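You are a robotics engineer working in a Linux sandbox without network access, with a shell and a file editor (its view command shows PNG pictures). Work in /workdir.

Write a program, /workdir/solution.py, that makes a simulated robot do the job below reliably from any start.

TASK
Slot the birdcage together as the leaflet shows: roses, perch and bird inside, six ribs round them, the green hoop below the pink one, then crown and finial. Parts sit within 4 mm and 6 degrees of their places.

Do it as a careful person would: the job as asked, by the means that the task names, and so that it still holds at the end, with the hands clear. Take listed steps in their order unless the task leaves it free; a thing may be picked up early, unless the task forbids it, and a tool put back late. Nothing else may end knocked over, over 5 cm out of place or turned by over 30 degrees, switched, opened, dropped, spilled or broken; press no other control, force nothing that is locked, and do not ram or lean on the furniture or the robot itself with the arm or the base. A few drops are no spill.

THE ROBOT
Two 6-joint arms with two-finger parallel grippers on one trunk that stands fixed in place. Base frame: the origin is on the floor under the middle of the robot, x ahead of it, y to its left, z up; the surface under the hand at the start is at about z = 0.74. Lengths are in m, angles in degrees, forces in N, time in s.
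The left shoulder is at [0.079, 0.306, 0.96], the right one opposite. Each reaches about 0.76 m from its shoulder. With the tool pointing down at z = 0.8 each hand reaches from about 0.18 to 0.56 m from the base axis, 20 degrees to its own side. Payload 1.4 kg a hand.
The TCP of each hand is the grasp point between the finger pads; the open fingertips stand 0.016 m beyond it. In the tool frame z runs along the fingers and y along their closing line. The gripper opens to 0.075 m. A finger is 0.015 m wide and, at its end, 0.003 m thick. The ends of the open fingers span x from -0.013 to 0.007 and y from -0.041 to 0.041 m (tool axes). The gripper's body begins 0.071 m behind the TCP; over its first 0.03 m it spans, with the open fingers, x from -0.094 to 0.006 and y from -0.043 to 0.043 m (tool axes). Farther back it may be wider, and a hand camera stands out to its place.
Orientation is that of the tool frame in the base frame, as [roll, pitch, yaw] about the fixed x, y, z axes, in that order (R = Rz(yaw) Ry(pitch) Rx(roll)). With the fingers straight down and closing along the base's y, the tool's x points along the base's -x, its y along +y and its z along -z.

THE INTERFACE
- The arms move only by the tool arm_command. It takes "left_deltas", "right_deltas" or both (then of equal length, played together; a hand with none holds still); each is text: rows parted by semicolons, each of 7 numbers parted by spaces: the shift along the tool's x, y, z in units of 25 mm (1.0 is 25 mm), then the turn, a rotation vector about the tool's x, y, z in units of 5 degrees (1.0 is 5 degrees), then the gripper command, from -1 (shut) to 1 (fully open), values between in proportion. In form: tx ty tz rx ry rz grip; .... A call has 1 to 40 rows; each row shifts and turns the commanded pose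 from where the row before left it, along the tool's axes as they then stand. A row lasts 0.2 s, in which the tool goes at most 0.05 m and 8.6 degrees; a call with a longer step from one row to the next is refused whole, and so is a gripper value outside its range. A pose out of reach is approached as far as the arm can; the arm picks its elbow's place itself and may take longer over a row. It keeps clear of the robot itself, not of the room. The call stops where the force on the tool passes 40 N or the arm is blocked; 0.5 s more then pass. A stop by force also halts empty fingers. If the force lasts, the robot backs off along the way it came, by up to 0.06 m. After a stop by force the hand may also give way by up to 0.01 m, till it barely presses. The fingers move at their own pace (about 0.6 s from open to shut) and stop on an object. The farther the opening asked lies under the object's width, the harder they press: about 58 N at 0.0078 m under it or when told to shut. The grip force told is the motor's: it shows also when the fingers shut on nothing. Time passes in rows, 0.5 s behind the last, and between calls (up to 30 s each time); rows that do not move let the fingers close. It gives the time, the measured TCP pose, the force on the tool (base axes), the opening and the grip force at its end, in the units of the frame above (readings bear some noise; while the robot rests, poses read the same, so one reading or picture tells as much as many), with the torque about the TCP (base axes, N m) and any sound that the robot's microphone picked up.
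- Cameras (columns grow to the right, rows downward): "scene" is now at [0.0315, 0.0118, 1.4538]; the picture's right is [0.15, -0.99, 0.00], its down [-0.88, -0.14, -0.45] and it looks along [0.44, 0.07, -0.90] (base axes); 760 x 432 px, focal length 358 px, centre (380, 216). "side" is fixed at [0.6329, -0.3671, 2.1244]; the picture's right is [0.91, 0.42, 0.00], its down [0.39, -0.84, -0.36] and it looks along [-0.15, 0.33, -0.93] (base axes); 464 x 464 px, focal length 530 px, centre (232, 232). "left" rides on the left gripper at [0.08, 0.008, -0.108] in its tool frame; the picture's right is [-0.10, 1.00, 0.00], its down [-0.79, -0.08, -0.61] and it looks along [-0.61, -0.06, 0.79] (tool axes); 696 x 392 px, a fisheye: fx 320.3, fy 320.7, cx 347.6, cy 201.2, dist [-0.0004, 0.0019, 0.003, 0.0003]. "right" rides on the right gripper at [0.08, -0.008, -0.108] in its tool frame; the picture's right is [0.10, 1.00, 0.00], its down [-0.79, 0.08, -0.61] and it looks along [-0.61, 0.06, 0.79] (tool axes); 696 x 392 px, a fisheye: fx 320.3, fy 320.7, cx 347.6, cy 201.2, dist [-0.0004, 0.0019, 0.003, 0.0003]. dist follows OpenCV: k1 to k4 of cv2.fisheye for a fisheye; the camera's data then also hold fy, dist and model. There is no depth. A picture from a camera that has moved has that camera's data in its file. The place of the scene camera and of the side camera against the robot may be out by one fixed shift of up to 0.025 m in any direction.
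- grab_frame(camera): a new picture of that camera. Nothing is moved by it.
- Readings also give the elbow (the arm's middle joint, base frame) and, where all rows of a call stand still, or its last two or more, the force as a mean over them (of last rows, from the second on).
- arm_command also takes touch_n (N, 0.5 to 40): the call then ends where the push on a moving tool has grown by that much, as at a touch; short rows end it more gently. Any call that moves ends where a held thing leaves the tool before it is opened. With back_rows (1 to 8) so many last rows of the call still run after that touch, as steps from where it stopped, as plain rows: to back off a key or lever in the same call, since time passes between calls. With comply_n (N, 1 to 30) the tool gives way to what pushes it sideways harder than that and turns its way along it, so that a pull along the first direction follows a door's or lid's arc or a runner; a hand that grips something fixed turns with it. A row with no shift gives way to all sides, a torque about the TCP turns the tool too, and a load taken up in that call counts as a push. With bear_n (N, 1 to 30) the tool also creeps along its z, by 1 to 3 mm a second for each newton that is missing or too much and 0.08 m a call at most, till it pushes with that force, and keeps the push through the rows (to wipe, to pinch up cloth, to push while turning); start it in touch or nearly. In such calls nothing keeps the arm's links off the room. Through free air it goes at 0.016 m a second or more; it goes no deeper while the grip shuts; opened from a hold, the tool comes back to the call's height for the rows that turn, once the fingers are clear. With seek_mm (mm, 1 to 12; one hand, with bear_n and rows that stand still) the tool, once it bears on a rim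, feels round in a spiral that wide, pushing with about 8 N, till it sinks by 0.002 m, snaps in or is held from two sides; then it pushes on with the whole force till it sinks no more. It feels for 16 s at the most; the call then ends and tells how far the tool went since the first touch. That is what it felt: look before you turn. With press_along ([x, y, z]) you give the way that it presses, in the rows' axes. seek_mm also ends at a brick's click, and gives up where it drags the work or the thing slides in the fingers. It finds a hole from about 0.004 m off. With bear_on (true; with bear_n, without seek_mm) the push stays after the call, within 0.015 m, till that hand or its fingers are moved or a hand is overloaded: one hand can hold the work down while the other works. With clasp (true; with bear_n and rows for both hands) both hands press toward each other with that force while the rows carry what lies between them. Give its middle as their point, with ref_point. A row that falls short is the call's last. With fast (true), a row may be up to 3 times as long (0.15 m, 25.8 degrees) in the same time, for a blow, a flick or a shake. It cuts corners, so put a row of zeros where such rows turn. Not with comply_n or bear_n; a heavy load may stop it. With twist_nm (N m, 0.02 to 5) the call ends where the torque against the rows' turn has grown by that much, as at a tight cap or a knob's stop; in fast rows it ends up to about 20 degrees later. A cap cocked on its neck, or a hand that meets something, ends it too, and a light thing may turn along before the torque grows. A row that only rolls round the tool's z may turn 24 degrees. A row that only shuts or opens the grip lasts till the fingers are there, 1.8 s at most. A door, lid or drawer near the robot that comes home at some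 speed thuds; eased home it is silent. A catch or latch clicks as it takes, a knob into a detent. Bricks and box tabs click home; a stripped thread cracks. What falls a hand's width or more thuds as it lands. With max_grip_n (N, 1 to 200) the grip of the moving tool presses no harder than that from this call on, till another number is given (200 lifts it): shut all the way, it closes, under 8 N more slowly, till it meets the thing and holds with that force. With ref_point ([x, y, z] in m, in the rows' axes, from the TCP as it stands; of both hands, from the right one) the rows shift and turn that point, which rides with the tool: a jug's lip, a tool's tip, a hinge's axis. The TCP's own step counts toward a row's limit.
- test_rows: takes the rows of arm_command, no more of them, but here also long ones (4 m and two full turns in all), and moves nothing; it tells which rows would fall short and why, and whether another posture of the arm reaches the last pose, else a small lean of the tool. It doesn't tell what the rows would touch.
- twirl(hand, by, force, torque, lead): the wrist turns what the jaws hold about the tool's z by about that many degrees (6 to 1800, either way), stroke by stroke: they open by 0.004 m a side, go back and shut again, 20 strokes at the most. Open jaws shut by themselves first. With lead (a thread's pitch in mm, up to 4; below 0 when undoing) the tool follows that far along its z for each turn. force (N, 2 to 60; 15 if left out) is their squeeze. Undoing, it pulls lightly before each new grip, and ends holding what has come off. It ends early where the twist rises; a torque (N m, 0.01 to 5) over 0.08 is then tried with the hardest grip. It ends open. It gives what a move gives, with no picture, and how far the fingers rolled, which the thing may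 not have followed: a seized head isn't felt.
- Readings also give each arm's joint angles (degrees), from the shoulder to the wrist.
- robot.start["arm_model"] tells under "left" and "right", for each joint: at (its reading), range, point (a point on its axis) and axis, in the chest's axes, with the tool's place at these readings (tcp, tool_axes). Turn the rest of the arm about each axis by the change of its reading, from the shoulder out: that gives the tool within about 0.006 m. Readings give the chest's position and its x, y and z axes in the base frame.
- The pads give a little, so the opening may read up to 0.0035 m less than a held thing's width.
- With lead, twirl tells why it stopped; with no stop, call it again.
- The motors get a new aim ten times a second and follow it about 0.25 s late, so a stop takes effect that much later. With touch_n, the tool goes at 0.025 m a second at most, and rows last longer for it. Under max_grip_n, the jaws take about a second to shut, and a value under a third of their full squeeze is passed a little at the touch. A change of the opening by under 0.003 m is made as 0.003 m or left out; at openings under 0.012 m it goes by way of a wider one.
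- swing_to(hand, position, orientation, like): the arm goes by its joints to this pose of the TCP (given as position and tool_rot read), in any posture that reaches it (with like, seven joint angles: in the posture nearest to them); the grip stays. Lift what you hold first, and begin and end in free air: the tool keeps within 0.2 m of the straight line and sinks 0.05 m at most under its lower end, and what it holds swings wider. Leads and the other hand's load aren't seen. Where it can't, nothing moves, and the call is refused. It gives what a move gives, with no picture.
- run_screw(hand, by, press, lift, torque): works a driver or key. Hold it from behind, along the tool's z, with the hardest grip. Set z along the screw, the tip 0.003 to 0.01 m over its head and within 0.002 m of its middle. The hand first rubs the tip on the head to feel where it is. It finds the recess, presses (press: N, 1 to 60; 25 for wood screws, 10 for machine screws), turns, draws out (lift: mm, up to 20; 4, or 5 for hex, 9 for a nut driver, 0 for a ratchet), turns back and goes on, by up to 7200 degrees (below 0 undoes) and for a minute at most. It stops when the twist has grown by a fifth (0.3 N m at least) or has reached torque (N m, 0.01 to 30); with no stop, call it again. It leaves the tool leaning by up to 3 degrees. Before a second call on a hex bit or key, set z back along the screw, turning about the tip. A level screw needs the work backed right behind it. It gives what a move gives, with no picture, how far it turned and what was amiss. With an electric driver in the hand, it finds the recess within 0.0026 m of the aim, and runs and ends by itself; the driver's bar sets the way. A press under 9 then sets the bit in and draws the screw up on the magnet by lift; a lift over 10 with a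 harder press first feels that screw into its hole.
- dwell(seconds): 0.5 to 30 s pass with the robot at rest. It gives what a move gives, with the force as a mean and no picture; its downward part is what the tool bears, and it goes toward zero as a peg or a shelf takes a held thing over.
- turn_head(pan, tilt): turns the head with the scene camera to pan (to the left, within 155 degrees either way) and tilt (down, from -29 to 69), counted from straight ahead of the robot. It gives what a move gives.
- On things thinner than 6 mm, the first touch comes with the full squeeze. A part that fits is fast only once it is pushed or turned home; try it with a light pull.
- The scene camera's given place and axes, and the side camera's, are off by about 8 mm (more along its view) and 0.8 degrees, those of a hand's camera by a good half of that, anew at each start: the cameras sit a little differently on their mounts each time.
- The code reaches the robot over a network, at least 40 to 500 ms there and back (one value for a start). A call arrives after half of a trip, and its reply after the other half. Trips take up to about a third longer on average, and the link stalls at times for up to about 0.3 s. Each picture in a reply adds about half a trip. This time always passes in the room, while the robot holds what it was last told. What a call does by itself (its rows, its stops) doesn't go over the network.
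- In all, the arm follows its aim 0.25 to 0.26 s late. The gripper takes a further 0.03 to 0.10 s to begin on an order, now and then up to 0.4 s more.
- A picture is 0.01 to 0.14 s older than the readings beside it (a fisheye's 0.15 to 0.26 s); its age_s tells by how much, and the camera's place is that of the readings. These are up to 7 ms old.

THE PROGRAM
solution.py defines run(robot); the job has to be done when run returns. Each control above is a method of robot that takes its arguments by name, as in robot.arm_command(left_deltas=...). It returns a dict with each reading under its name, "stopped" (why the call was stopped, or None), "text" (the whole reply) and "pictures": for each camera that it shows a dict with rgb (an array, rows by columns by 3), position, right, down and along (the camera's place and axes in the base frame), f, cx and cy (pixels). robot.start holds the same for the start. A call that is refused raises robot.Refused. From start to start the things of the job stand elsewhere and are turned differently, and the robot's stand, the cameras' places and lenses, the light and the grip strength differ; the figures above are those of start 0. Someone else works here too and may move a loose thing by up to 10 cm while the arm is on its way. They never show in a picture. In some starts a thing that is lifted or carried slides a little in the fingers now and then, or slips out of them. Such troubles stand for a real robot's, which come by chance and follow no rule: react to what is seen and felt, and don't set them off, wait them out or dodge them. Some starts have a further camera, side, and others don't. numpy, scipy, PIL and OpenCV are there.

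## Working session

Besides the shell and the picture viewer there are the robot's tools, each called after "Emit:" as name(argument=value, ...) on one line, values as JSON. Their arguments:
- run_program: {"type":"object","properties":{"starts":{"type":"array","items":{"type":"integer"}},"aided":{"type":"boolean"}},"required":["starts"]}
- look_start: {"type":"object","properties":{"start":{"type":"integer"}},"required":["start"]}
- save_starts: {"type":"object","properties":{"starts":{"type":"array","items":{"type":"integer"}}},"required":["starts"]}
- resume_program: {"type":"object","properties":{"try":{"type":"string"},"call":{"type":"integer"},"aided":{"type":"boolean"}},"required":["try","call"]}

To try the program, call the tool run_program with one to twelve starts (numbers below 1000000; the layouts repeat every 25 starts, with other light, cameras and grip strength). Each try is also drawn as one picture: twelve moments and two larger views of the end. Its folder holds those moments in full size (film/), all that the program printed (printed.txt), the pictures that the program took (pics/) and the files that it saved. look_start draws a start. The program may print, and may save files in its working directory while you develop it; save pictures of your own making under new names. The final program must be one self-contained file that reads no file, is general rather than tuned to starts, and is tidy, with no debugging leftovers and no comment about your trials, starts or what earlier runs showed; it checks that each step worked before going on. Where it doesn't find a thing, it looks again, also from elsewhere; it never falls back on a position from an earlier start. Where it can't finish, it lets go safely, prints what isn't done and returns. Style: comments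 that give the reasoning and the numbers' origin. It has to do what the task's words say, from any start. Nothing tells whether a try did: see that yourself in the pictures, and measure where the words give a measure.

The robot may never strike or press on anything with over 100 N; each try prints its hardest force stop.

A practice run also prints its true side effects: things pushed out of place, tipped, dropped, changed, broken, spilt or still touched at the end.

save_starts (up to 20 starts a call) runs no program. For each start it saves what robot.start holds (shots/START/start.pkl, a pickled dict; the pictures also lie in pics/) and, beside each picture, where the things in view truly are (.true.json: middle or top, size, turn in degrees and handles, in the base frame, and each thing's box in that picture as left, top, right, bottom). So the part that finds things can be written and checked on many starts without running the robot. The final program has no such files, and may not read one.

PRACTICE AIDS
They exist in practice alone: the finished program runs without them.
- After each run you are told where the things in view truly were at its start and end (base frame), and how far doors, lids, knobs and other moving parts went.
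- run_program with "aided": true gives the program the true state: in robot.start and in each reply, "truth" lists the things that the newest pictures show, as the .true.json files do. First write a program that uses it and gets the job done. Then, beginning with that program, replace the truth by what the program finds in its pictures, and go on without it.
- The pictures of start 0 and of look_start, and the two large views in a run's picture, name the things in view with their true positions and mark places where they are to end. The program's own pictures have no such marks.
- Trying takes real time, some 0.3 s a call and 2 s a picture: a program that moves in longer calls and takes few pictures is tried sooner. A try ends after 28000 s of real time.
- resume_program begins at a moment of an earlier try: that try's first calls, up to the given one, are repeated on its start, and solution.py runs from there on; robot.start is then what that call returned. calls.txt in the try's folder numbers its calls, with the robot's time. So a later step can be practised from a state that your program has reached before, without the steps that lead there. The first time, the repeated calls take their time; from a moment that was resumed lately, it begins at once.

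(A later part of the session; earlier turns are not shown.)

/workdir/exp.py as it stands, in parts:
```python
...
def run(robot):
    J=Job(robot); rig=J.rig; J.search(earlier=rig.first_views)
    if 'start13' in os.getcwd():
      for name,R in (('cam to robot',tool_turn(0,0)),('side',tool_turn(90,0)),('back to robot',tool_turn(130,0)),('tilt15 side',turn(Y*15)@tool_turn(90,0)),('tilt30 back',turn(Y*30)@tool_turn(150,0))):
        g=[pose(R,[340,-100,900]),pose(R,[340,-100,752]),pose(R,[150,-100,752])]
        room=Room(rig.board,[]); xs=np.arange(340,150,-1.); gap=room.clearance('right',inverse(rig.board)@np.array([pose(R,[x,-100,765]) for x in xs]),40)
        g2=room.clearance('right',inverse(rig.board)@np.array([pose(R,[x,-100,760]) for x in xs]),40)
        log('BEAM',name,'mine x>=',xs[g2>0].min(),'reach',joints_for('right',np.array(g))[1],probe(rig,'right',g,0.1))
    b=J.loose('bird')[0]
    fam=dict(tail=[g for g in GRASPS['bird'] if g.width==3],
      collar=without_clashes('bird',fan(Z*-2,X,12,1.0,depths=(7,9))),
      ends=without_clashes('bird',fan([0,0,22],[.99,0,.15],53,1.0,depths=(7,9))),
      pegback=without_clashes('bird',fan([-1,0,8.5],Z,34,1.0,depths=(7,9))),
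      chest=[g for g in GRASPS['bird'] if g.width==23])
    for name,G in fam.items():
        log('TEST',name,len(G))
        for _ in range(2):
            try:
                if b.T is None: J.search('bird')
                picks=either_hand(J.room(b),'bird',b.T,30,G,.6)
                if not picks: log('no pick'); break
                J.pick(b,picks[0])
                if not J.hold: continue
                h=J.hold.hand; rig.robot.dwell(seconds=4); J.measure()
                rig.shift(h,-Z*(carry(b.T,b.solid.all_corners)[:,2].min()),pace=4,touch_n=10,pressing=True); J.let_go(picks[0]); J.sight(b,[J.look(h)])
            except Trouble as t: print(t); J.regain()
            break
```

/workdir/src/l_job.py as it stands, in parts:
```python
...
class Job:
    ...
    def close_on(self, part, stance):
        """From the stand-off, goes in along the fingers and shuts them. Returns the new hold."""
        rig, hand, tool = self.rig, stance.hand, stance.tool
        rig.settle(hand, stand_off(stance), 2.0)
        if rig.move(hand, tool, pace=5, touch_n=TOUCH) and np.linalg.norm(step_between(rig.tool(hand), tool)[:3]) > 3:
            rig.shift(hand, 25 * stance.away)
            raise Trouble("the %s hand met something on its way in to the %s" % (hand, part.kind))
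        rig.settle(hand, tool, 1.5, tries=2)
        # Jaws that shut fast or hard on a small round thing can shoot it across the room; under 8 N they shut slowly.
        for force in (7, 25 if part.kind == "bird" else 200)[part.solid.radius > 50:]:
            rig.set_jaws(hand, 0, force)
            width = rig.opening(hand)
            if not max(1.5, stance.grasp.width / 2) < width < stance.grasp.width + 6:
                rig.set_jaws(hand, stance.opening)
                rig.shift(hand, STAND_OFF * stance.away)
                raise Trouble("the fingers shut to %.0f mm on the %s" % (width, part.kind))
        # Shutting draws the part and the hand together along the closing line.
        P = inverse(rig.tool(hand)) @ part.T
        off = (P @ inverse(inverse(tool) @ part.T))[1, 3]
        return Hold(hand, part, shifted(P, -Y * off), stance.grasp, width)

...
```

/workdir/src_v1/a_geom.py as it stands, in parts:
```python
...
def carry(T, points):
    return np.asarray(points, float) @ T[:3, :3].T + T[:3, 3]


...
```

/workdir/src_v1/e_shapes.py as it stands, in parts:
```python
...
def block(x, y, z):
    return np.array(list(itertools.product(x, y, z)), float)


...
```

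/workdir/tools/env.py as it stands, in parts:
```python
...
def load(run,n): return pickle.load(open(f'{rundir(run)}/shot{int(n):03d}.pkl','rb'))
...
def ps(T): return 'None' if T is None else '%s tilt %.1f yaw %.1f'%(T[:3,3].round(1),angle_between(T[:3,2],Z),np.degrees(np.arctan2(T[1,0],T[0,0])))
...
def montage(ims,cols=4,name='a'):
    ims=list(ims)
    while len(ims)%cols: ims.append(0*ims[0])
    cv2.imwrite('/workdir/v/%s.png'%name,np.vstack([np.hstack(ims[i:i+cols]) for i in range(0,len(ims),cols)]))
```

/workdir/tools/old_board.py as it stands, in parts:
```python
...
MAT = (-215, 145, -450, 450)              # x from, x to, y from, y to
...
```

```bash
cd /workdir; sed -n 290,540p src/l_job.py
```

```text
        # What counts is where the part is as the taker sees it, whatever is amiss with either arm's place.
        fit = fit_solid(part.solid, part.T, about_middle(part.solid, part.T, 2.5, 1), [view], self.things(part))
        part.T = fit.T if fit.support > PRESENT else part.T
        new_hold = self.close_on(part, taker._replace(tool=part.T @ grasp_pose))
        new_hold.rest = hold.rest
        rig.set_jaws(hold.hand, min(hold.width + SPARE, WIDEST))
        self.hold = new_hold
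        if rig.shift(hold.hand, -STAND_OFF * rig.tool(hold.hand)[:3, 2], pace=10):
            raise Trouble("the %s hand was stopped as it backed off" % hold.hand)
        self.measure(hold.hand)
        self.park(hold.hand)

    def set_down(self, stance):
        hand, part = stance.hand, self.hold.part
        self.make_room(hand, [stance.tool, stand_off(stance)])
        self.travel(hand, shifted(stance.tool, Z * 15))
        self.measure()
        self.rig.shift(hand, -Z * (carry(part.T, part.solid.all_corners)[:, 2].min() + 0.5), pace=3, touch_n=TOUCH, pressing=True)
        self.let_go(stance)
        self.sight(part, [self.look(hand)])

    # -- Putting in ----------------------------------------------------------------------------

    def insert(self, number, stance):
        """Lowers the held part into its place, measuring before and after each push, and lets go once it is home."""
        rig, hold, hand = self.rig, self.hold, stance.hand
        part, kind, place = hold.part, hold.part.kind, stance.tool @ inverse(stance.grasp.G)
        entry, pegged = ENTRY[kind], kind in PEG_DEPTH or kind == "rib"
        tip = -Z * entry * pegged
        poses = [shifted(stance.tool, Z * (entry + 2)), stance.tool, stand_off(stance), shifted(stance.tool, Z * FREE[kind])]
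        self.make_room(hand, poses)
        self.travel(hand, poses[-1])
        near_tip = part.solid.skin(5.0)[part.solid.skin(5.0)[:, 2] < 12]
        watched = self.watch(OTHER[hand], carry(shifted(place, Z * (entry + 2)), near_tip), [part], poses)
        watchers = [OTHER[hand]] * watched

        def tool_for(height, aside=np.zeros(3)):
            R = (place @ inverse(hold.P))[:3, :3]
            if kind in ROUND:
                R = swing((rig.tool(hand) @ hold.P)[:3, 2], Z) @ rig.tool(hand)[:3, :3]
            return pose(R, place[:3, 3] + Z * height + aside - R @ hold.P[:3, 3])

        pushes = corrections = 0
        for _ in range(16):
            self.measure(*watchers)
            height, off = part.T[2, 3] - place[2, 3], (carry(part.T, tip) - place[:3, 3]) * [1, 1, 0]
            lean = difference(kind, place, part.T)[1]
            if height < 1.3 and np.linalg.norm(off) < 3:
                break
            if pushes >= 5 or lean > 15:
                rig.shift(hand, Z * max(FREE[kind] - height, 1), pace=5)
                raise Trouble("the %s doesn't go into its place" % kind)
            aside = heading(140.0 * pushes) * 1.2 * (pushes >= 2)
            if height < entry - 3 and np.linalg.norm(off) < 3:
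                # It is in, but not home.
                pushes += 1
                rig.move(hand, tool_for(-2.5), pace=2, touch_n=2 * TOUCH, pressing=True)
            elif entry + 0.5 < height < entry + 5.5 and lean < 4 and np.linalg.norm(off - aside) < 1.0 + 0.3 * corrections:
                # The arm strays by a millimetre as it sets off, and a peg sticks on a rim from that far off. So the
                # hand stirs a little when the peg should be half in: one that has stuck is then drawn over its hole.
                pushes, corrections, half_in = pushes + 1, 0, -Z * (height - entry + min(entry / 2, 5))
                rig.shift(hand, half_in, *(half_in + 2 * heading(np.arange(0, 361, 45))), half_in,
                          -Z * (height + 2 if pegged else min(height + 2, 14)), pace=2, touch_n=TOUCH, pressing=True)
            else:
                corrections += 1
                if height < entry + 0.5:
                    rig.shift(hand, Z * (entry + 3 - height), pace=4)
                goal = tool_for(entry + 2.5, aside)
                if joints_for(hand, rig.board @ goal)[1] < 0:
                    raise Trouble("the %s has turned too far in the fingers" % kind)
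                if rig.move(hand, goal, pace=5 if height < entry + 20 else 10, touch_n=TOUCH) is None:
                    rig.settle(hand, goal, 0.6, carry(hold.P, tip), 2)
        else:
            raise Trouble("the %s doesn't come to stand over its place" % kind)
        self.let_go(stance)
        self.verify(part, number, [self.look(camera) for camera in (hand, *watchers)])

    def verify(self, part, number, views):
        place, known = self.target(number), self.things(part)
        fit = fit_solid(part.solid, part.T, spread_of(2, 2), [view for view in views if view.located], known)
        apart, turned = difference(part.kind, place, fit.T)
        if fit.support < 0.3:
            part.T = None
            raise Trouble("the %s is not to be seen in its place" % part.kind)
        part.T = fit.T
        if apart > 3.5 or turned > 5:
            raise Trouble("the %s sits %.0f mm and %.0f degrees off its place" % (part.kind, apart, turned))
        part.place = number

    # -- Deciding what to do next --------------------------------------------------------------

    def picks(self, part):
        """The stances for picking a part up. Those that failed before, and those blinded by the beam, come later."""
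        room, middle, beam = self.room(part), carry(part.T, part.solid.middle), [(BEAM, inverse(self.rig.board))]

        def cost(stance):
            blind = not in_sight(carry(stand_off(stance), MOUNT[stance.hand][:3, 3]), middle[None], beam, ((), ()))[0]
            return stance.cost + 2 * blind + 2 * sum(np.abs(step_between(stance.tool, T)).max() < 20 for T in self.failed)

        found = (either_hand(room, part.kind, part.T, PICK_LIFT, GRASPS[part.kind], 0.7)
                 or either_hand(room, part.kind, part.T, PICK_LIFT, GRASPS[part.kind], 0.2))
        return sorted((s._replace(cost=cost(s)) for s in found), key=lambda s: s.cost)

    def placings(self, number, room, grasps, margins=(1.0, 0.4), any_way=False):
        """The stances for filling a place. A firm hold counts double here, and a camera below the fingers sees a peg best.

        With any_way the bird may go in facing elsewhere: once it stands, it can be taken better and turned."""
        kind, place = PLACES[number][0], self.target(number)
        turns = twins("rose" if any_way and kind == "bird" else kind)

        def cost(stance):
            turned = difference(kind, place, stance.tool @ inverse(stance.grasp.G))[1] if any_way else 0
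            return stance.cost + stance.grasp.cost / 2 + max(stance.tool[2, 0] + 0.6, 0) + (turned > 5) * (3 + turned / 45)

        found = next(filter(None, (either_hand(room, kind, place, FREE[kind], grasps, margin, turns) for margin in margins)), [])
        return sorted((s._replace(cost=cost(s)) for s in found), key=lambda s: s.cost)

    def in_the_way(self, part):
        """A wobbly part that this one would touch as it is lifted, or None."""
        swept = cKDTree(np.vstack([carry(part.T, part.solid.skin()) + Z * up for up in range(0, PICK_LIFT, 5)]))
        return next((other for other in self.wobbly() if part not in self.wobbly()
                     and swept.query(carry(other.T, other.solid.skin()))[0].min() < 5), None)

    def plan_pick(self, number):
        """Which loose part to take for a place, and from which stance."""
        kind = PLACES[number][0]
        loose = sorted(self.loose(kind), key=lambda p: np.hypot(*p.T[:2, 3]))
        for other in filter(None, map(self.in_the_way, loose)):
            for stance in self.picks(other)[:1]:
                return other, stance
        placings = self.placings(number, self.room(*filter(self.in_cage, loose)), GRASPS[kind])
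        # A rib that isn't in the rack may be in the way, so it comes first. The rack's near end is kept for the ribs
        # that the right hand can take straight to their slots; those that change hands come from its far end.
        choice = [p for p in loose if not in_box(p.T[:3, 3], RACK)] or loose[::max(len(loose) - 1, 1)]
        choice = [(part, picks) for part in choice for picks in [self.picks(part)] if picks]
        if not choice:
            raise Trouble("neither hand can get at the %s" % kind)
        plans = [(*direct, part) for part, picks in choice for direct in [direct_pick(picks, placings)] if direct]
        if min((plan[0] for plan in plans), default=99) > 9:
            (part, picks), room = choice[-1], self.room(choice[-1][0])
            if kind == "bird":
                grasps = [s.grasp for s in best_of_each(picks).values()][:60]
                ways = [direct_pick(picks, self.placings(number, room, grasps, any_way=True))]
            else:
                ways = [find_relay(room, kind, picks, placings, [part.T[:3, :3]])] if kind in ROUND else []
            ways += [find_meeting(room, kind, picks, placings)] if kind not in ("rose", "finial") else []
            plans += [(way[0] + 2, way[1], part) for way in ways if way] + [(99, picks[0], part)]
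        _, stance, part = min(plans, key=lambda plan: plan[0])
        return part, stance

    def fetch(self, number):
        for part in self.loose(PLACES[number][0]):
            apart, turned = difference(part.kind, self.target(number), part.T)
            if apart < 3 and turned < 4:
                # It has dropped into its place by itself.
                skin = carry(part.T, part.solid.skin(5.0))
                return self.verify(part, number, [self.look(hand) for hand in HANDS if self.watch(hand, skin, [part])])
        part, stance = self.plan_pick(number)
        try:
            self.pick(part, stance)
        except Trouble:
            self.failed.append(stance.tool)
            raise

    def pass_on(self, number):
        """Takes the held part one step on: into its place if this hold serves there, else towards a hold that does."""
        hold, kind = self.hold, self.hold.part.kind
        room, held = self.room(hold.part), hold.stance()
        if kind == PLACES[number][0]:
            for stance in self.placings(number, room, [held.grasp], [0.4], any_way=True):
                if stance.hand == hold.hand:
                    return self.insert(number, stance)
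        else:
            number = [kind for kind, _ in PLACES].index(kind)       # it was only in the way, and is set aside
        placings = self.placings(number, room, GRASPS[kind])
        relay = find_relay(room, kind, [held], placings, [hold.rest], 0.4) if kind in ROUND else None
        if relay:
            return self.set_down(relay.stance)
        meeting = (find_meeting(room, kind, [held], placings)
                   or find_meeting(room, kind, [held], go_betweens(kind, held, placings)))
        if meeting:
            return self.hand_over(meeting)
        self.put_down()

    def put_down(self):
        hold = self.hold
        stance = find_put_down(self.room(hold.part), hold.hand, hold.part.kind, hold.P, min(hold.width + SPARE, WIDEST))
        if stance is None:
            raise Trouble("there is nowhere to put the %s down" % hold.part.kind)
        self.set_down(stance)

    def regain(self):
        """After trouble: finds out whether the part is still in the hand."""
        if self.hold:
            try:
                self.check_grip()
            except Trouble:
                hand, self.hold.part.T, self.hold = self.hold.hand, None, None
                self.rig.set_jaws(hand, 20)

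    def filled(self, number):
        return any(part.place == number for part in self.parts)

    def fill(self, number):
        """Works at one place till it is filled. Returns whether it is."""
        kind, vain_searches = PLACES[number][0], 0
        for _ in range(20):
            try:
                if self.hold:
                    self.pass_on(number)
                elif self.lost(kind) and vain_searches < 2:
                    vain_searches += not self.search(kind)
                elif self.loose(kind):
                    self.fetch(number)
                else:
                    break
            except Trouble as trouble:
                print("Trying again, as", trouble)
                self.regain()
            if self.filled(number):
                return True
        return False

    def assemble(self):
        self.search(earlier=self.rig.first_views)
        for number in range(len(PLACES)):
            if not self.filled(number) and not self.fill(number):
                return

    def finish(self):
        """Leaves both hands empty and clear of the work."""
        with contextlib.suppress(Trouble):
            if self.hold:
                self.put_down()
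        for hand in HANDS:
            with contextlib.suppress(Trouble):
                self.park(hand)


def run(robot):
    job = Job(robot)
    job.assemble()
    job.finish()
    missing = [kind for number, (kind, _) in enumerate(PLACES) if not job.filled(number)]
    print("Not in place: " + ", ".join(missing) if missing else "The birdcage is together.")
```

```bash
cd /workdir; python - <<'E'
import re
p='src/l_job.py'; s=open(p).read()
s=s.replace('''        for force in (7, 25 if part.kind == "bird" else 200)[part.solid.radius > 50:]:
''','''        for force in [200] if part.solid.radius > 50 else [7, 25 if part.kind == "bird" else 200]:
''')
open(p,'w').write(s)
p='exp.py'; s=open(p).read()
s=s.replace("if 'start13' in os.getcwd():","if 0:")
open(p,'w').write(s)
E
grep BEAM runs/012_start13/log.txt; tail -20 runs/012_start7/log.txt; cat tools/env.py; cat tools/t27.py; (nohup sh -c 'sleep 120; for i in 1 2 3 4 5 6; do top -b -n 2 -d 5 | grep -A8 "PID USER" | tail -9; sleep 20; done' > /tmp/top.txt 2>&1 &)
```

```text
  143 BEAM cam to robot mine x>= 271.00 reach [24.9 53.4 32.4] right  row 3 (row 3: the arm would meet the robot's body; short by 0.104 m and 0.0 degrees; no clear posture r
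  145 BEAM side mine x>= 222.00 reach [25.8 54.8 37.2] right  row 3 (row 3: the arm would meet the robot's body; short by 0.079 m and 0.0 degrees; no clear posture r
  146 BEAM back to robot mine x>= 262.00 reach [28.1 30.9 32.6] right  row 3 (row 3: the arm would meet the robot's body; short by 0.121 m and 0.0 degrees; no clear posture r
  147 BEAM tilt15 side mine x>= 201.00 reach [ 9.5 36.2 43.9] right  row 3 (row 3: the arm would meet the robot's body; short by 0.062 m and 0.0 degrees; no clear posture r
  148 BEAM tilt30 back mine x>= 233.00 reach [-4.8 -1.8 21.9] right  row 1, 2, 3 (row 1: joint 4 at its end (1 is at the shoulder); short by 0.028 m and 14.0 degrees; no cl
  164      #6 arm r 8  F [-2. -1.  0.] w 20.7/0N 
  167      #7 shot 4 r [ 2.5 -0.3  0.5  0.1 -0.3 -0. ] 
  172    =sight True [-113.9 -262.6   15. ] tilt 110.0 yaw 155.1 axis 66
  191      #8 arm r 1  F [ 1. -0.  1.] w 20.7/0N 
  199      #9 arm r 8 {'touch_n': 10} F [-1.  0.  1.] w 20.7/0N 
  202      #10 arm r 1  F [-1. -1.  0.] w 20.7/0N 
  202 Traceback (most recent call last):
  File "solution.py", line 5, in run
    try: g['run'](g['Recorder'](robot))
         ~~~~~~~~^^^^^^^^^^^^^^^^^^^^^^
  File "exp.py", line 26, in run
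  File "dev.py", line 46, in g
  File "/workdir/src/l_job.py", line 264, in pick
    self.hold, part.place, part.views = self.close_on(part, stance._replace(tool=tool)), None, []
                                        ~~~~~~~~~~~~~^^^^^^^^^^^^^^^^^^^^^^^^^^^^^^^^^^
  File "/workdir/src/l_job.py", line 229, in close_on
    for force in (7, 25 if part.kind == "bird" else 200)[part.solid.radius > 50:]:
                 ~~~~~~~~~~~~~~~~~~~~~~~~~~~~~~~~~~~~~~~^^^^^^^^^^^^^^^^^^^^^^^^^
TypeError: slice indices must be integers or None or have an __index__ method

import sys,glob,pickle,time,json,os
for _f in sorted(glob.glob('/workdir/src/*.py')): exec(compile(open(_f).read(),_f,'exec'))
np.set_printoptions(precision=2,suppress=True,linewidth=200)
_o=dict(globals()); exec(open('/workdir/tools/old_board.py').read(),_o); old_locate=_o['locate_camera']
def rundir(run):
    a=str(run).split('s'); return sorted(glob.glob(f'/workdir/runs/{int(a[0]):03d}_start'+(a[1] if len(a)>1 else '*')))[0]
def load(run,n): return pickle.load(open(f'{rundir(run)}/shot{int(n):03d}.pkl','rb'))
def start(s): return pickle.load(open(f'/workdir/shots/{s}/start.pkl','rb'))
def truth(s):
    out={}
    for f in sorted(glob.glob(f'/workdir/shots/{s%25}/pics/*.true.json')):
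        for t in json.load(open(f))['things']: out[(t['name'],tuple(t['centre']))]=t
    return list(out.values())
def true_board(s):
    t=[t for t in truth(s) if t['name']=='green hoop'][0]; c=np.array(t['centre'])*1000
    return pose(p=[c[0]-10,c[1]+187,746])
def read_pose(rd,h): return pose(Rotation.from_euler('xyz',rd[h+'_tool_rot'],degrees=True).as_matrix(),np.array(rd[h+'_position'])*1000)
_s=open('/workdir/tools/meas.py').read(); exec(_s[_s.index('def ortho'):_s.index('def loc6')])
def loc(run,n):
    d=load(run,n); v=View(d['pic']); B=true_board(int(rundir(run).split('start')[1])); g=inverse(B)@v.told
    r=old_locate(v,g,(12,3)); v.T=r[0] if r else g; v.ok=r is not None; v.read=d['read']; v.tool=inverse(B)@read_pose(d['read'],d['cam']) if d['cam'] in('left','right') else None; v.guess=g; v.hand=d['cam']
    v.opening=d['read'][d['cam']+'_grip_width']*1000 if d['cam'] in HANDS else 0; balance(v)
    return v
def balance(v):
    w=white_of(v); v.balanced=v.rgb/(w if w is not None else np.float32([180,180,180])); return v
def overlay(v,items,centre,half=34,S=300,screens=(),gamma=.75,dots=True):
    c=v.pixels(centre); h=half*v.f[0]/np.linalg.norm(centre-v.T[:3,3]); k=2*h/S; sg=-1 if v.dist is not None else 1
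    im=cv2.warpAffine(v.rgb[:,:,::-1].copy(),np.array([[sg*k,0,c[0]-sg*h],[0,sg*k,c[1]-sg*h]]),(S,S),flags=cv2.INTER_CUBIC|cv2.WARP_INVERSE_MAP)
    im=np.uint8(255*np.clip(im/255,0,1)**gamma).copy()
    for j,(solid,T) in enumerate(items):
        for p in (v.pixels(outline(solid,T,v,[*v.screens,*screens],2.5)[0])-c)*sg/k+S/2: cv2.circle(im,tuple(np.int32(p*16)),12,((0,0,255),(0,255,255),(255,255,0))[j%3],-1,cv2.LINE_AA,4)
    return im
def shot(run,n):
    d=load(run,n); v=View(d['pic']); v.T=d['T']; v.tool=d['tool']; v.located=d['located']; v.balanced=v.rgb/d['white']; v.opening=d['opening']; v.hand=d['cam']; v.d=d; v.n=n
    v.screens=[(gripper_solid(round(v.opening)),v.tool)] if v.tool is not None else []
    if 'screens' in d: v.screens=[(gripper_solid(o),T) for o,T in d['screens']]+[(BEAM,inverse(d['board']))]; v.arms=d['arms']; v.parts=d['parts']
    return v
def calls(run):
    f=open(rundir(run)+'/calls.pkl','rb'); out=[]
    while True:
        try: out.append(pickle.load(f))
        except EOFError: return out

def known(v,*but): return [(FIXTURES,np.eye(4))]+[(SOLIDS[k],T) for i,(k,T,_) in enumerate(v.parts) if T is not None and i not in but]
def ps(T): return 'None' if T is None else '%s tilt %.1f yaw %.1f'%(T[:3,3].round(1),angle_between(T[:3,2],Z),np.degrees(np.arctan2(T[1,0],T[0,0])))
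def th(T): z=T[:3,2]; return '%d/%d/r%d'%(round(angle_between(z,-Z)),round(np.degrees(np.arctan2(z[1],z[0]))),round(T[2,0]*10))
def gs(s): return '%s w%s @%s %s open %s c%.1f'%(s.hand[0],s.grasp and s.grasp.width,s.grasp and carry(s.grasp.G,Z*7).round().astype(int).tolist(),th(s.tool) if s.tool is not None else '',s.opening,s.cost)
def montage(ims,cols=4,name='a'):
    ims=list(ims)
    while len(ims)%cols: ims.append(0*ims[0])
    cv2.imwrite('/workdir/v/%s.png'%name,np.vstack([np.hstack(ims[i:i+cols]) for i in range(0,len(ims),cols)]))
# dry run of the planner on layouts/S.pkl.  usage: t27.py [kinds=bird,perch] starts...
t0=__import__('time').time()
exec(open('/workdir/tools/env.py').read())
class FakeRig: pass
class Dry(Job):
    def __init__(s,n):
        d=pickle.load(open('layouts/%d.pkl'%n,'rb')); s.rig=FakeRig(); s.rig.board=d['board']; s.hold=None; s.failed=[]; s.parts=[Part(k) for k,_ in PLACES]
        for k,T in d['parts']+[('rib',T) for T in IN_RACK]+list(ON_RAILS.items()): s.lost(k)[0].T=levelled(k,T)
    def things(s,*but): return [(FIXTURES,np.eye(4))]+[(p.solid,p.T) for p in s.parts if p.T is not None and p not in but]
    def pick(s,part,st): print(' PICK',part.kind[0],gs(st),end=' '); s.hold=Hold(st.hand,part,inverse(st.grasp.G),st.grasp,st.grasp.width)
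    def hand_over(s,m): print('-> meet %.1f'%m.cost,th(m.giver_tool),gs(m.taker),end=' '); r=s.hold.rest; s.hold=Hold(m.taker.hand,s.hold.part,inverse(m.taker.grasp.G),m.taker.grasp,m.taker.grasp.width); s.hold.rest=r
    def set_down(s,st): s.hold.part.T=levelled(s.hold.part.kind,st.tool@s.hold.P); print('-> down',s.hold.part.T[:3,3].round(),th(st.tool),end=' '); s.hold=None
    def insert(s,n,st):
        p=s.hold.part; p.T=st.tool@s.hold.P; t=difference(p.kind,s.target(n),p.T)[1]; print('-> in',th(st.tool),'o%d c%.1f'%(st.opening,st.cost),'(%.0f off)'%t if t>5 else '',end=''); p.place=n if t<5 else None; s.hold=None
    def search(s,kind=None,earlier=()): raise Trouble('search')
    def regain(s): raise SystemExit
def gs(s): return '%s w%d @%s %s o%d c%.1f'%(s.hand[0],s.grasp.width,str(carry(s.grasp.G,Z*7).round().astype(int).tolist()).replace(' ',''),th(s.tool),s.opening,s.cost)
if __name__=='__main__':
  kinds=[a[6:].split(',') for a in sys.argv[1:] if a.startswith('kinds=')]
  for s in [int(a) for a in sys.argv[1:] if a.isdigit()]:
    J=Dry(s)
    for n,(kind,_) in enumerate(PLACES):
        t0=time.time(); ok=False
        if not kinds or kind.split()[0] in kinds[0]:
            print(s,kind[:6],end=':')
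            try: ok=J.fill(n)
            except SystemExit: pass
            print(' %.0fs'%(time.time()-t0),'' if ok else 'FAILED',flush=True)
        if not ok:
            p=J.hold.part if J.hold else sorted(J.loose(kind),key=lambda p:-p.T[1,3])[0]; J.hold=None; p.T=PLACES[n][1]; p.place=n
```

Emit:
run_program(starts=[13,7], aided=true)

```text
start 13: the program ran to its end; ended at 55 s after 14 calls; force stops 0; side effects: none; picture: runs/013_start13/film.png
truly, at the start (base frame, m): small pink rose middle [0.423, 0.005, 0.762], turned -2.0 degrees; small pink rose middle [0.347, 0.186, 0.762], turned 98.0 degrees; small pink rose middle [0.295, 0.182, 0.762], turned -130.0 degrees; gilt perch middle [0.262, -0.048, 0.751], turned 87.0 degrees; blue wooden bird middle [0.316, 0.133, 0.757], turned 132.0 degrees; white cage rib middle [0.487, 0.245, 0.839], turned 180.0 degrees; white cage rib middle [0.487, 0.199, 0.839], turned 180.0 degrees; white cage rib middle [0.487, 0.153, 0.839], turned 180.0 degrees; white cage rib middle [0.487, 0.107, 0.839], turned 180.0 degrees; white cage rib middle [0.487, 0.061, 0.839], turned 180.0 degrees; white cage rib middle [0.487, 0.015, 0.839], turned 180.0 degrees; green hoop middle [0.495, -0.317, 0.757], turned -90.0 degrees; pink hoop middle [0.495, -0.496, 0.757], turned -90.0 degrees; gilt crown middle [0.284, -0.401, 0.756], turned -31.0 degrees; white finial middle [0.287, -0.115, 0.766], turned -4.0 degrees; teal craft board middle [0.45, -0.13, 0.753], turned -90.0 degrees
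truly, at the end (base frame, m): small pink rose middle [0.423, 0.005, 0.762], turned -2.0 degrees; small pink rose middle [0.347, 0.186, 0.762], turned 98.0 degrees; small pink rose middle [0.295, 0.182, 0.762], turned -129.0 degrees; gilt perch middle [0.262, -0.048, 0.751], turned 87.0 degrees; blue wooden bird middle [0.315, 0.131, 0.757], turned 136.0 degrees; white cage rib middle [0.487, 0.245, 0.839], turned 180.0 degrees; white cage rib middle [0.487, 0.199, 0.839], turned 180.0 degrees; white cage rib middle [0.487, 0.153, 0.839], turned 180.0 degrees; white cage rib middle [0.487, 0.107, 0.839], turned 180.0 degrees; white cage rib middle [0.487, 0.061, 0.839], turned 180.0 degrees; white cage rib middle [0.487, 0.015, 0.839], turned 180.0 degrees; green hoop middle [0.495, -0.317, 0.757], turned -90.0 degrees; pink hoop middle [0.495, -0.496, 0.757], turned -90.0 degrees; gilt crown middle [0.284, -0.401, 0.756], turned -30.0 degrees; white finial middle [0.287, -0.115, 0.766], turned -4.0 degrees; teal craft board middle [0.45, -0.13, 0.753], turned -90.0 degrees
the fingers shut to 1 mm on the bird
turn sorted((stance for hand in HANDS for stance in stances(room, hand, *what)), key=lambda s: s.cost)
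                                                          ~~~~~~~^^^^^^^^^^^^^^^^^^^
  File "/workdir/src/i_grasps.py", line 144, in stances
    tools = (T @ (twins(kind) if turns is None else turns))[:, None] @ np.array([g.G for g in grasps])
            ~~~~~~~~~~~~~~~~~~~~~~~~~~~~~~~~~~~~~~~~~~~~~~~~~~~~~~~~~^~~~~~~~~~~~~~~~~~~~~~~~~~~~~~~~~
ValueError: matmul: Input operand 1 has a mismatch in its core dimension 0, with gufunc signature (n?,k),(k,m?)->(n?,m?) (size 0 is different from 4)

start 7: the program ran to its end; ended at 51 s after 13 calls; force stops 0; side effects: none; picture: runs/013_start7/film.png
truly, at the start (base frame, m): small pink rose middle [0.271, 0.216, 0.762], turned 178.0 degrees; small pink rose middle [0.205, -0.059, 0.749], turned -29.0 degrees; small pink rose middle [0.321, 0.025, 0.762], turned 82.0 degrees; gilt perch middle [0.228, 0.05, 0.755], turned 178.0 degrees; blue wooden bird middle [0.326, -0.382, 0.757], turned 156.0 degrees; white cage rib middle [0.437, 0.245, 0.839], turned 180.0 degrees; white cage rib middle [0.437, 0.199, 0.839], turned 180.0 degrees; white cage rib middle [0.437, 0.153, 0.839], turned 180.0 degrees; white cage rib middle [0.437, 0.107, 0.839], turned 180.0 degrees; white cage rib middle [0.437, 0.061, 0.839], turned 180.0 degrees; white cage rib middle [0.437, 0.015, 0.839], turned 180.0 degrees; green hoop middle [0.445, -0.317, 0.757], turned -90.0 degrees; pink hoop middle [0.445, -0.496, 0.757], turned -90.0 degrees; gilt crown middle [0.229, -0.267, 0.756], turned 40.0 degrees; white finial middle [0.23, -0.127, 0.766], turned -168.0 degrees; teal craft board middle [0.4, -0.13, 0.753], turned -90.0 degrees
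truly, at the end (base frame, m): small pink rose middle [0.271, 0.216, 0.762], turned 178.0 degrees; small pink rose middle [0.205, -0.059, 0.749], turned -29.0 degrees; small pink rose middle [0.321, 0.025, 0.762], turned 82.0 degrees; gilt perch middle [0.228, 0.05, 0.755], turned 178.0 degrees; blue wooden bird middle [0.326, -0.38, 0.757], turned 161.0 degrees; white cage rib middle [0.437, 0.245, 0.839], turned 180.0 degrees; white cage rib middle [0.437, 0.199, 0.839], turned 180.0 degrees; white cage rib middle [0.437, 0.153, 0.839], turned 180.0 degrees; white cage rib middle [0.437, 0.107, 0.839], turned 180.0 degrees; white cage rib middle [0.437, 0.061, 0.839], turned 180.0 degrees; white cage rib middle [0.437, 0.015, 0.839], turned 180.0 degrees; green hoop middle [0.445, -0.317, 0.757], turned -90.0 degrees; pink hoop middle [0.445, -0.496, 0.757], turned -90.0 degrees; gilt crown middle [0.229, -0.267, 0.756], turned 40.0 degrees; white finial middle [0.23, -0.127, 0.766], turned -168.0 degrees; birdcage floor middle [0.435, -0.13, 0.758], turned -90.0 degrees
the fingers shut to 1 mm on the bird
turn sorted((stance for hand in HANDS for stance in stances(room, hand, *what)), key=lambda s: s.cost)
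                                                          ~~~~~~~^^^^^^^^^^^^^^^^^^^
  File "/workdir/src/i_grasps.py", line 144, in stances
    tools = (T @ (twins(kind) if turns is None else turns))[:, None] @ np.array([g.G for g in grasps])
            ~~~~~~~~~~~~~~~~~~~~~~~~~~~~~~~~~~~~~~~~~~~~~~~~~~~~~~~~~^~~~~~~~~~~~~~~~~~~~~~~~~~~~~~~~~
ValueError: matmul: Input operand 1 has a mismatch in its core dimension 0, with gufunc signature (n?,k),(k,m?)->(n?,m?) (size 0 is different from 4)
```

```bash
cd /workdir; cat runs/013_start13/log.txt | cut -c1-200| head -40; cat runs/013_start7/log.txt | cut -c1-200| head -30; cat /tmp/top.txt | head -40; cat tools/sh.py
```

```text
    7 board [ 491.3 -137.3  746. ] tilt 0.0 yaw -0.1
    7   search None
   53      #1 arm l 2  F [2. 1. 1.] w 75.0/0N 
   61      #2 arm r 6  F [ 2. -1.  1.] w 75.0/0N 
   64      #3 shot 1 l [-0.8  0.8 -1.1  0.2  0.3  0.3] 
   71      #4 shot 2 r [ 0.8  0.9 -0.2  0.5 -0.3  0. ] 
   76      #5 shot 3 s  
   89    =search lost []
   90 TEST tail 36
   90   pick bird at [-177.8  255.1   15.4] tilt 107.3 yaw 131.5 axis 41: l w3 @[-20, 6, 16] 19/-82/r-2 open 21 c3.1
  147      #6 arm l 13  F [ 1.  0. -0.] w 21.2/0N 
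  151      #7 shot 4 l [3.2 1.7 0.1 0.4 0.  0. ] 
  155    =sight True [-178.   255.4   15.1] tilt 108.6 yaw 130.8 axis 40
  171      #8 arm l 1  F [ 1.  0. -1.] w 21.2/0N 
  179      #9 arm l 8 {'touch_n': 10} F [0. 1. 1.] w 21.2/0N 
  182      #10 arm l 1  F [-4.  1.  1.] w 21.2/0N 
  188      #11 arm l 1 {'max_grip_n': 7} F [-1.  1.  0.] w 1.8/6N 
  195      #12 arm l 1 {'max_grip_n': 25} F [ 0. -1. -1.] w 1.2/25N 
  200      #13 arm l 1 {'max_grip_n': 200} F [ 0.  1. -1.] w 20.9/0N 
  204      #14 arm l 3  F [ 0.  1. -0.] w 20.9/0N 
  204 PRINT the fingers shut to 1 mm on the bird
  204 TEST collar 0
  204 Traceback (most recent call last):
  File "solution.py", line 5, in run
    try: g['run'](g['Recorder'](robot))
         ~~~~~~~~^^^^^^^^^^^^^^^^^^^^^^
  File "exp.py", line 24, in run
  File "/workdir/src/k_plan.py", line 14, in either_hand
    return sorted((stance for hand in HANDS for stance in stances(room, hand, *what)), key=lambda s: s.cost)
  File "/workdir/src/k_plan.py", line 14, in <genexpr>
    return sorted((stance for hand in HANDS for stance in stances(room, hand, *what)), key=lambda s: s.cost)
                                                          ~~~~~~~^^^^^^^^^^^^^^^^^^^
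  File "/workdir/src/i_grasps.py", line 144, in stances
    tools = (T @ (twins(kind) if turns is None else turns))[:, None] @ np.array([g.G for g in grasps])
            ~~~~~~~~~~~~~~~~~~~~~~~~~~~~~~~~~~~~~~~~~~~~~~~~~~~~~~~~~^~~~~~~~~~~~~~~~~~~~~~~~~~~~~~~~~
ValueError: matmul: Input operand 1 has a mismatch in its core dimension 0, with gufunc signature (n?,k),(k,m?)->(n?,m?) (size 0 is different from 4)

    5 board [ 438.1 -131.1  746. ] tilt 0.0 yaw -0.2
    5   search None
   40      #1 arm l 2  F [-2. -0. -1.] w 75.0/0N 
   49      #2 arm r 8  F [ 2. -1.  1.] w 75.0/0N 
   52      #3 shot 1 l [-0.   1.  -1.6  0.6  0.4 -0. ] 
   59      #4 shot 2 r [-1.   2.4 -0.7  0.7 -0.5 -0. ] 
   63      #5 shot 3 s  
   80    =search lost []
   80 TEST tail 36
   81   pick bird at [-113.5 -263.3   14.1] tilt 100.2 yaw 157.8 axis 68: r w3 @[-22, 6, 16] 10/-118/r1 open 21 c2.9
  143      #6 arm r 8  F [-1. -1. -0.] w 20.7/0N 
  147      #7 shot 4 r [ 2.5 -0.5  0.2  0.2 -0.3 -0.1] 
  151    =sight True [-113.8 -262.7   14.7] tilt 109.6 yaw 155.3 axis 66
  168      #8 arm r 1  F [ 1. -0. -0.] w 20.7/0N 
  177      #9 arm r 8 {'touch_n': 10} F [-2. -0.  0.] w 20.7/0N 
  179      #10 arm r 1  F [-1.  1.  0.] w 20.7/0N 
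  190      #11 arm r 1 {'max_grip_n': 7} F [0. 0. 2.] w 1.2/35N 
  197      #12 arm r 1 {'max_grip_n': 200} F [-0.  0.  1.] w 21.0/0N 
  201      #13 arm r 3  F [ 0. -0. -1.] w 21.0/0N 
  201 PRINT the fingers shut to 1 mm on the bird
  201 TEST collar 0
  201 Traceback (most recent call last):
  File "solution.py", line 5, in run
    try: g['run'](g['Recorder'](robot))
         ~~~~~~~~^^^^^^^^^^^^^^^^^^^^^^
  File "exp.py", line 24, in run
  File "/workdir/src/k_plan.py", line 14, in either_hand
    return sorted((stance for hand in HANDS for stance in stances(room, hand, *what)), key=lambda s: s.cost)
  File "/workdir/src/k_plan.py", line 14, in <genexpr>
    return sorted((stance for hand in HANDS for stance in stances(room, hand, *what)), key=lambda s: s.cost)
  PID USER      PR  NI    VIRT    RES    SHR S  %CPU  %MEM     TIME+ COMMAND
 4474 agent     20   0  473712 167600  52068 R  57.9   4.1   0:16.48 python3.13
 4466 agent     20   0  462680 156344  51832 S   3.8   3.8   0:17.28 python3.13
  442 root      20   0   20384  14688   5560 S   1.2   0.4   2:36.67 python3.13
    1 root      10 -10   70520  15288   9956 S   0.6   0.4   1:05.64 process_a+
 4021 root      20   0       0      0      0 I   0.6   0.0   0:02.92 kdamond.0
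 4270 root      20   0       0      0      0 I   0.2   0.0   0:00.03 kworker/0+
 4463 agent     20   0   19248  15532   8748 S   0.2   0.4   0:00.14 python3.13
 4471 agent     20   0   20020  16360   8804 S   0.2   0.4   0:00.16 python3.13
  PID USER      PR  NI    VIRT    RES    SHR S  %CPU  %MEM     TIME+ COMMAND
 4466 agent     20   0  477780 174360  54744 S  34.1   4.3   0:33.90 python3.13
  442 root      20   0   20384  14688   5560 S   1.2   0.4   2:36.97 python3.13
    1 root      10 -10   70520  15292   9956 S   0.6   0.4   1:05.75 process_a+
   43 root      39  19       0      0      0 S   0.4   0.0   0:03.26 khugepaged
 4021 root      20   0       0      0      0 I   0.4   0.0   0:03.03 kdamond.0
    2 root      20   0       0      0      0 S   0.0   0.0   0:00.01 kthreadd
    3 root      20   0       0      0      0 S   0.0   0.0   0:00.00 pool_work+
    4 root       0 -20       0      0      0 I   0.0   0.0   0:00.00 kworker/R+
  PID USER      PR  NI    VIRT    RES    SHR S  %CPU  %MEM     TIME+ COMMAND
  442 root      20   0   20384  14688   5560 S   1.4   0.4   2:37.25 python3.13
 4021 root      20   0       0      0      0 I   0.4   0.0   0:03.12 kdamond.0
    1 root      10 -10   70520  15292   9956 S   0.2   0.4   1:05.82 process_a+
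 4466 agent     20   0  477780 174360  54744 S   0.2   4.3   0:33.91 python3.13
    2 root      20   0       0      0      0 S   0.0   0.0   0:00.01 kthreadd
    3 root      20   0       0      0      0 S   0.0   0.0   0:00.00 pool_work+
    4 root       0 -20       0      0      0 I   0.0   0.0   0:00.00 kworker/R+
    5 root       0 -20       0      0      0 I   0.0   0.0   0:00.00 kworker/R+
  PID USER      PR  NI    VIRT    RES    SHR S  %CPU  %MEM     TIME+ COMMAND
  442 root      20   0   20384  14688   5560 S   1.4   0.4   2:37.57 python3.13
    1 root      10 -10   70520  15292   9956 S   0.4   0.4   1:05.92 process_a+
 4021 root      20   0       0      0      0 I   0.4   0.0   0:03.22 kdamond.0
    2 root      20   0       0      0      0 S   0.0   0.0   0:00.01 kthreadd
    3 root      20   0       0      0      0 S   0.0   0.0   0:00.00 pool_work+
    4 root       0 -20       0      0      0 I   0.0   0.0   0:00.00 kworker/R+
    5 root       0 -20       0      0      0 I   0.0   0.0   0:00.00 kworker/R+
    6 root       0 -20       0      0      0 I   0.0   0.0   0:00.00 kworker/R+
  PID USER      PR  NI    VIRT    RES    SHR S  %CPU  %MEM     TIME+ COMMAND
  442 root      20   0   20384  14688   5560 S   1.2   0.4   2:37.85 python3.13
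    1 root      10 -10   70520  15292   9956 S   0.4   0.4   1:06.02 process_a+
 4021 root      20   0       0      0      0 I   0.4   0.0   0:03.31 kdamond.0
# usage: sh.py run n1 n2 ...  -> v/a.png montage of raw shots (upright)
exec(open('/workdir/tools/env.py').read())
run=sys.argv[1]; ims=[]
for n in sys.argv[2:]:
    d=load(run,n); im=np.uint8(255*(d['pic']['rgb'][:,:,::-1]/255.)**.8)
    if d['cam'] in HANDS: im=im[::-1,::-1]
    im=cv2.resize(np.ascontiguousarray(im),(696,392)); cv2.putText(im,f"{n} {d['cam']}",(5,20),0,.7,(0,255,255),2); ims.append(im)
while len(ims)%2: ims.append(0*ims[0])
cv2.imwrite('/workdir/v/a.png',np.vstack([np.hstack(ims[i:i+2]) for i in range(0,len(ims),2)]))
```

```bash
cd /workdir; grep -h "max_grip_n" runs/011_start4/log.txt | awk '{print $(NF-1),$NF}' | sort | uniq -c | sort -k3 | head -40; cat tools/t36.py; cat > tools/t38.py <<'E'
# top view of the bird in layouts
exec(open('/workdir/tools/env.py').read())
ims=[]
for s in map(int,sys.argv[1:]):
    d=pickle.load(open('layouts/%d.pkl'%s,'rb')); b=[T for k,T in d['parts'] if k=='bird'][0]; c=carry(b,SOLIDS['bird'].middle)
    im=np.full((400,400,3),255,np.uint8); k=2.0
    def px(p): return np.int32(np.c_[200-(p[:,1]-c[1])*k,200-(p[:,0]-c[0])*k])
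    cv2.polylines(im,[px(block(MAT[:2],MAT[2:],[0])[[0,1,3,2]])],True,(0,150,0))
    things=[(FIXTURES,np.eye(4))]+[(SOLIDS[kk],T) for kk,T in d['parts']+[('rib',T) for T in IN_RACK]+list(ON_RAILS.items())]
    for so,T in things:
        for cr in so.corners: cv2.polylines(im,[cv2.convexHull(px(carry(T,cr)))],True,(255,0,0) if so is SOLIDS['bird'] else (0,0,0))
    cv2.putText(im,'%d %s'%(s,ps(b)),(2,12),0,.4,(0,0,255)); cv2.putText(im,'base %s'%carry(d['board'],c).round(),(2,28),0,.4,(0,0,255)); ims.append(im)
montage(ims,3)
E
export OMP_NUM_THREADS=1; python tools/t38.py 14 17 22 11 13 7
```

```text
__name__='x'; exec(open('/workdir/tools/t27.py').read())
for s in map(int,sys.argv[1:]):
    J=Dry(s)
    for n in range(4):
        p=J.loose(PLACES[n][0])[0]; p.T=PLACES[n][1]; p.place=n
    b=J.loose('bird')[0]; print(s,ps(b.T),carry(b.T,b.solid.middle),'lowest',(carry(b.T,b.solid.skin())[:,2]-support_under(carry(b.T,b.solid.skin()))).min()); room=J.room(b)
    G=GRASPS['bird']; tools=b.T@np.array([g.G for g in G]); rows=[]
    for h in HANDS:
        reach=joints_for(h,room.board@tools)[1]
        for k in np.nonzero((reach>0)&(tools[:,2,2]<-.3))[0]:
            c,r=arm_balls(h,room.board,tools[k][None],G[k].width+6); g=room.gaps(c.reshape(-1,1,3),r[:1]*0+0)-r if 0 else np.array([room.gaps(c[:,i:i+1],r[i:i+1])[0] for i in range(0,len(r))]) if room.gaps(c,r)[0]>-6 else None
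            if g is not None: i=g.argmin(); rows.append((round(g[i],1),h[0],G[k].width,th(tools[k]),round(reach[k]),c[0,i].round(),r[i].round(1)))
    for r in sorted(rows,key=lambda r:-r[0])[:8]: print('  ',*r)
```

View /workdir/v/a.png

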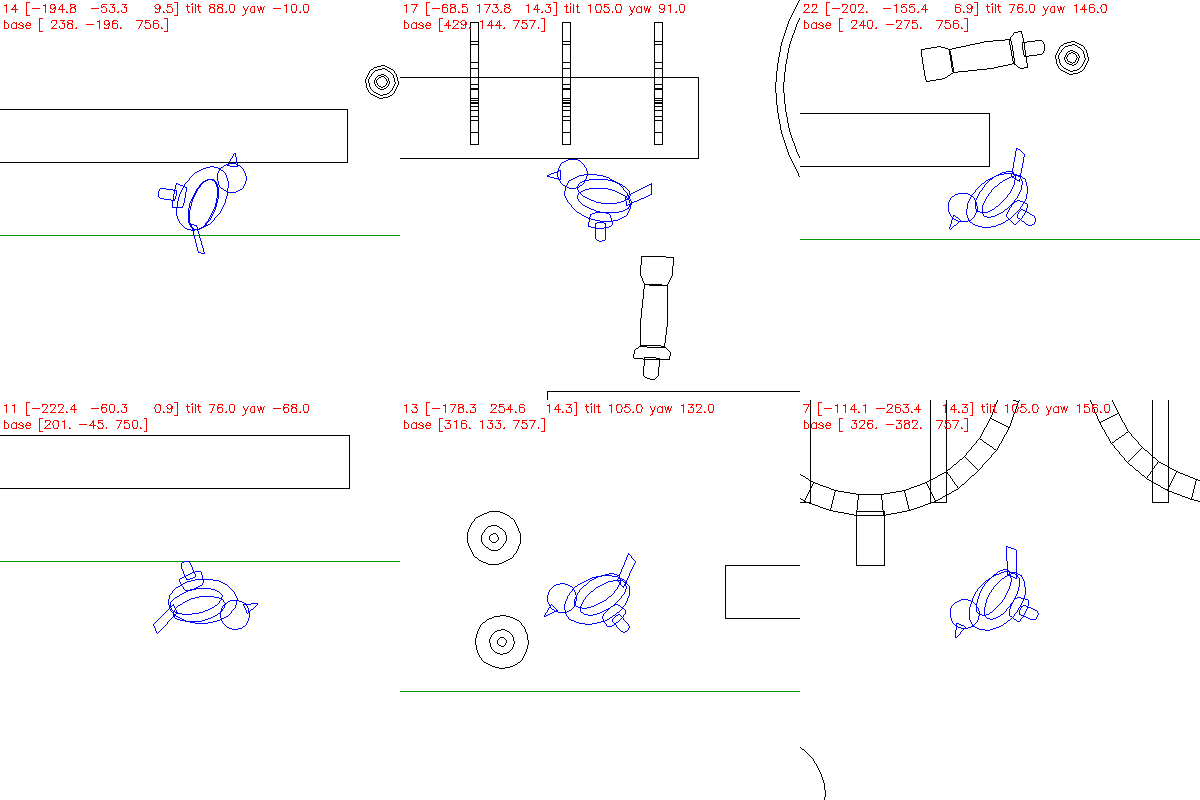

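```bash
cd /workdir; grep -h -o "w [0-9.]*/[0-9]*N" runs/011_start*/log.txt | awk -F'[ /]' '$3+0>10{print int($2*2)/2, int(($3+0)/10)*10}' | sort -n | uniq -c | head -40; grep -n -B2 -A6 "shut to" runs/011_start*/log.txt | cut -c1-170 | head -70
```

```text
      1 0 40
      1 3 50
     46 3 60
      4 11 50
      4 11 60
      4 12 60
     10 12.5 60
     68 14 60
     13 14.5 50
     10 14.5 60
      7 26 50
     23 26.5 50
     10 26.5 60
     32 27 50
      6 27 60
      1 53 50
     10 53 60
runs/011_start8/log.txt-182- 1327      #125 arm l 1  F [ 0. -1.  0.] w 29.9/0N  heard: thud
runs/011_start8/log.txt-183- 1331      #126 arm l 3  F [-0.  2. -1.] w 29.9/0N 
runs/011_start8/log.txt:184: 1331 PRINT Trying again, as the fingers shut to 0 mm on the bird
runs/011_start8/log.txt-185- 1333   pick bird at [-213.1   -1.9   18.1] tilt 136.5 yaw 171.6: l w12 @[0, 5, -6] 16/-97/r-3 open 30 c2.0
runs/011_start8/log.txt-186- 1343      #127 arm l 1  F [-1.  2.  0.] w 29.9/0N 
runs/011_start8/log.txt-187- 1347      #128 shot 49 l [ 2.4  1.5  0.2  0.1 -0.1  0.3] 
runs/011_start8/log.txt-188- 1349    =sight False [-213.1   -1.9   18.1] tilt 136.5 yaw 171.6
runs/011_start8/log.txt-189- 1349 PRINT Trying again, as the bird is no longer where it was
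runs/011_start8/log.txt-190- 1349   search bird
```

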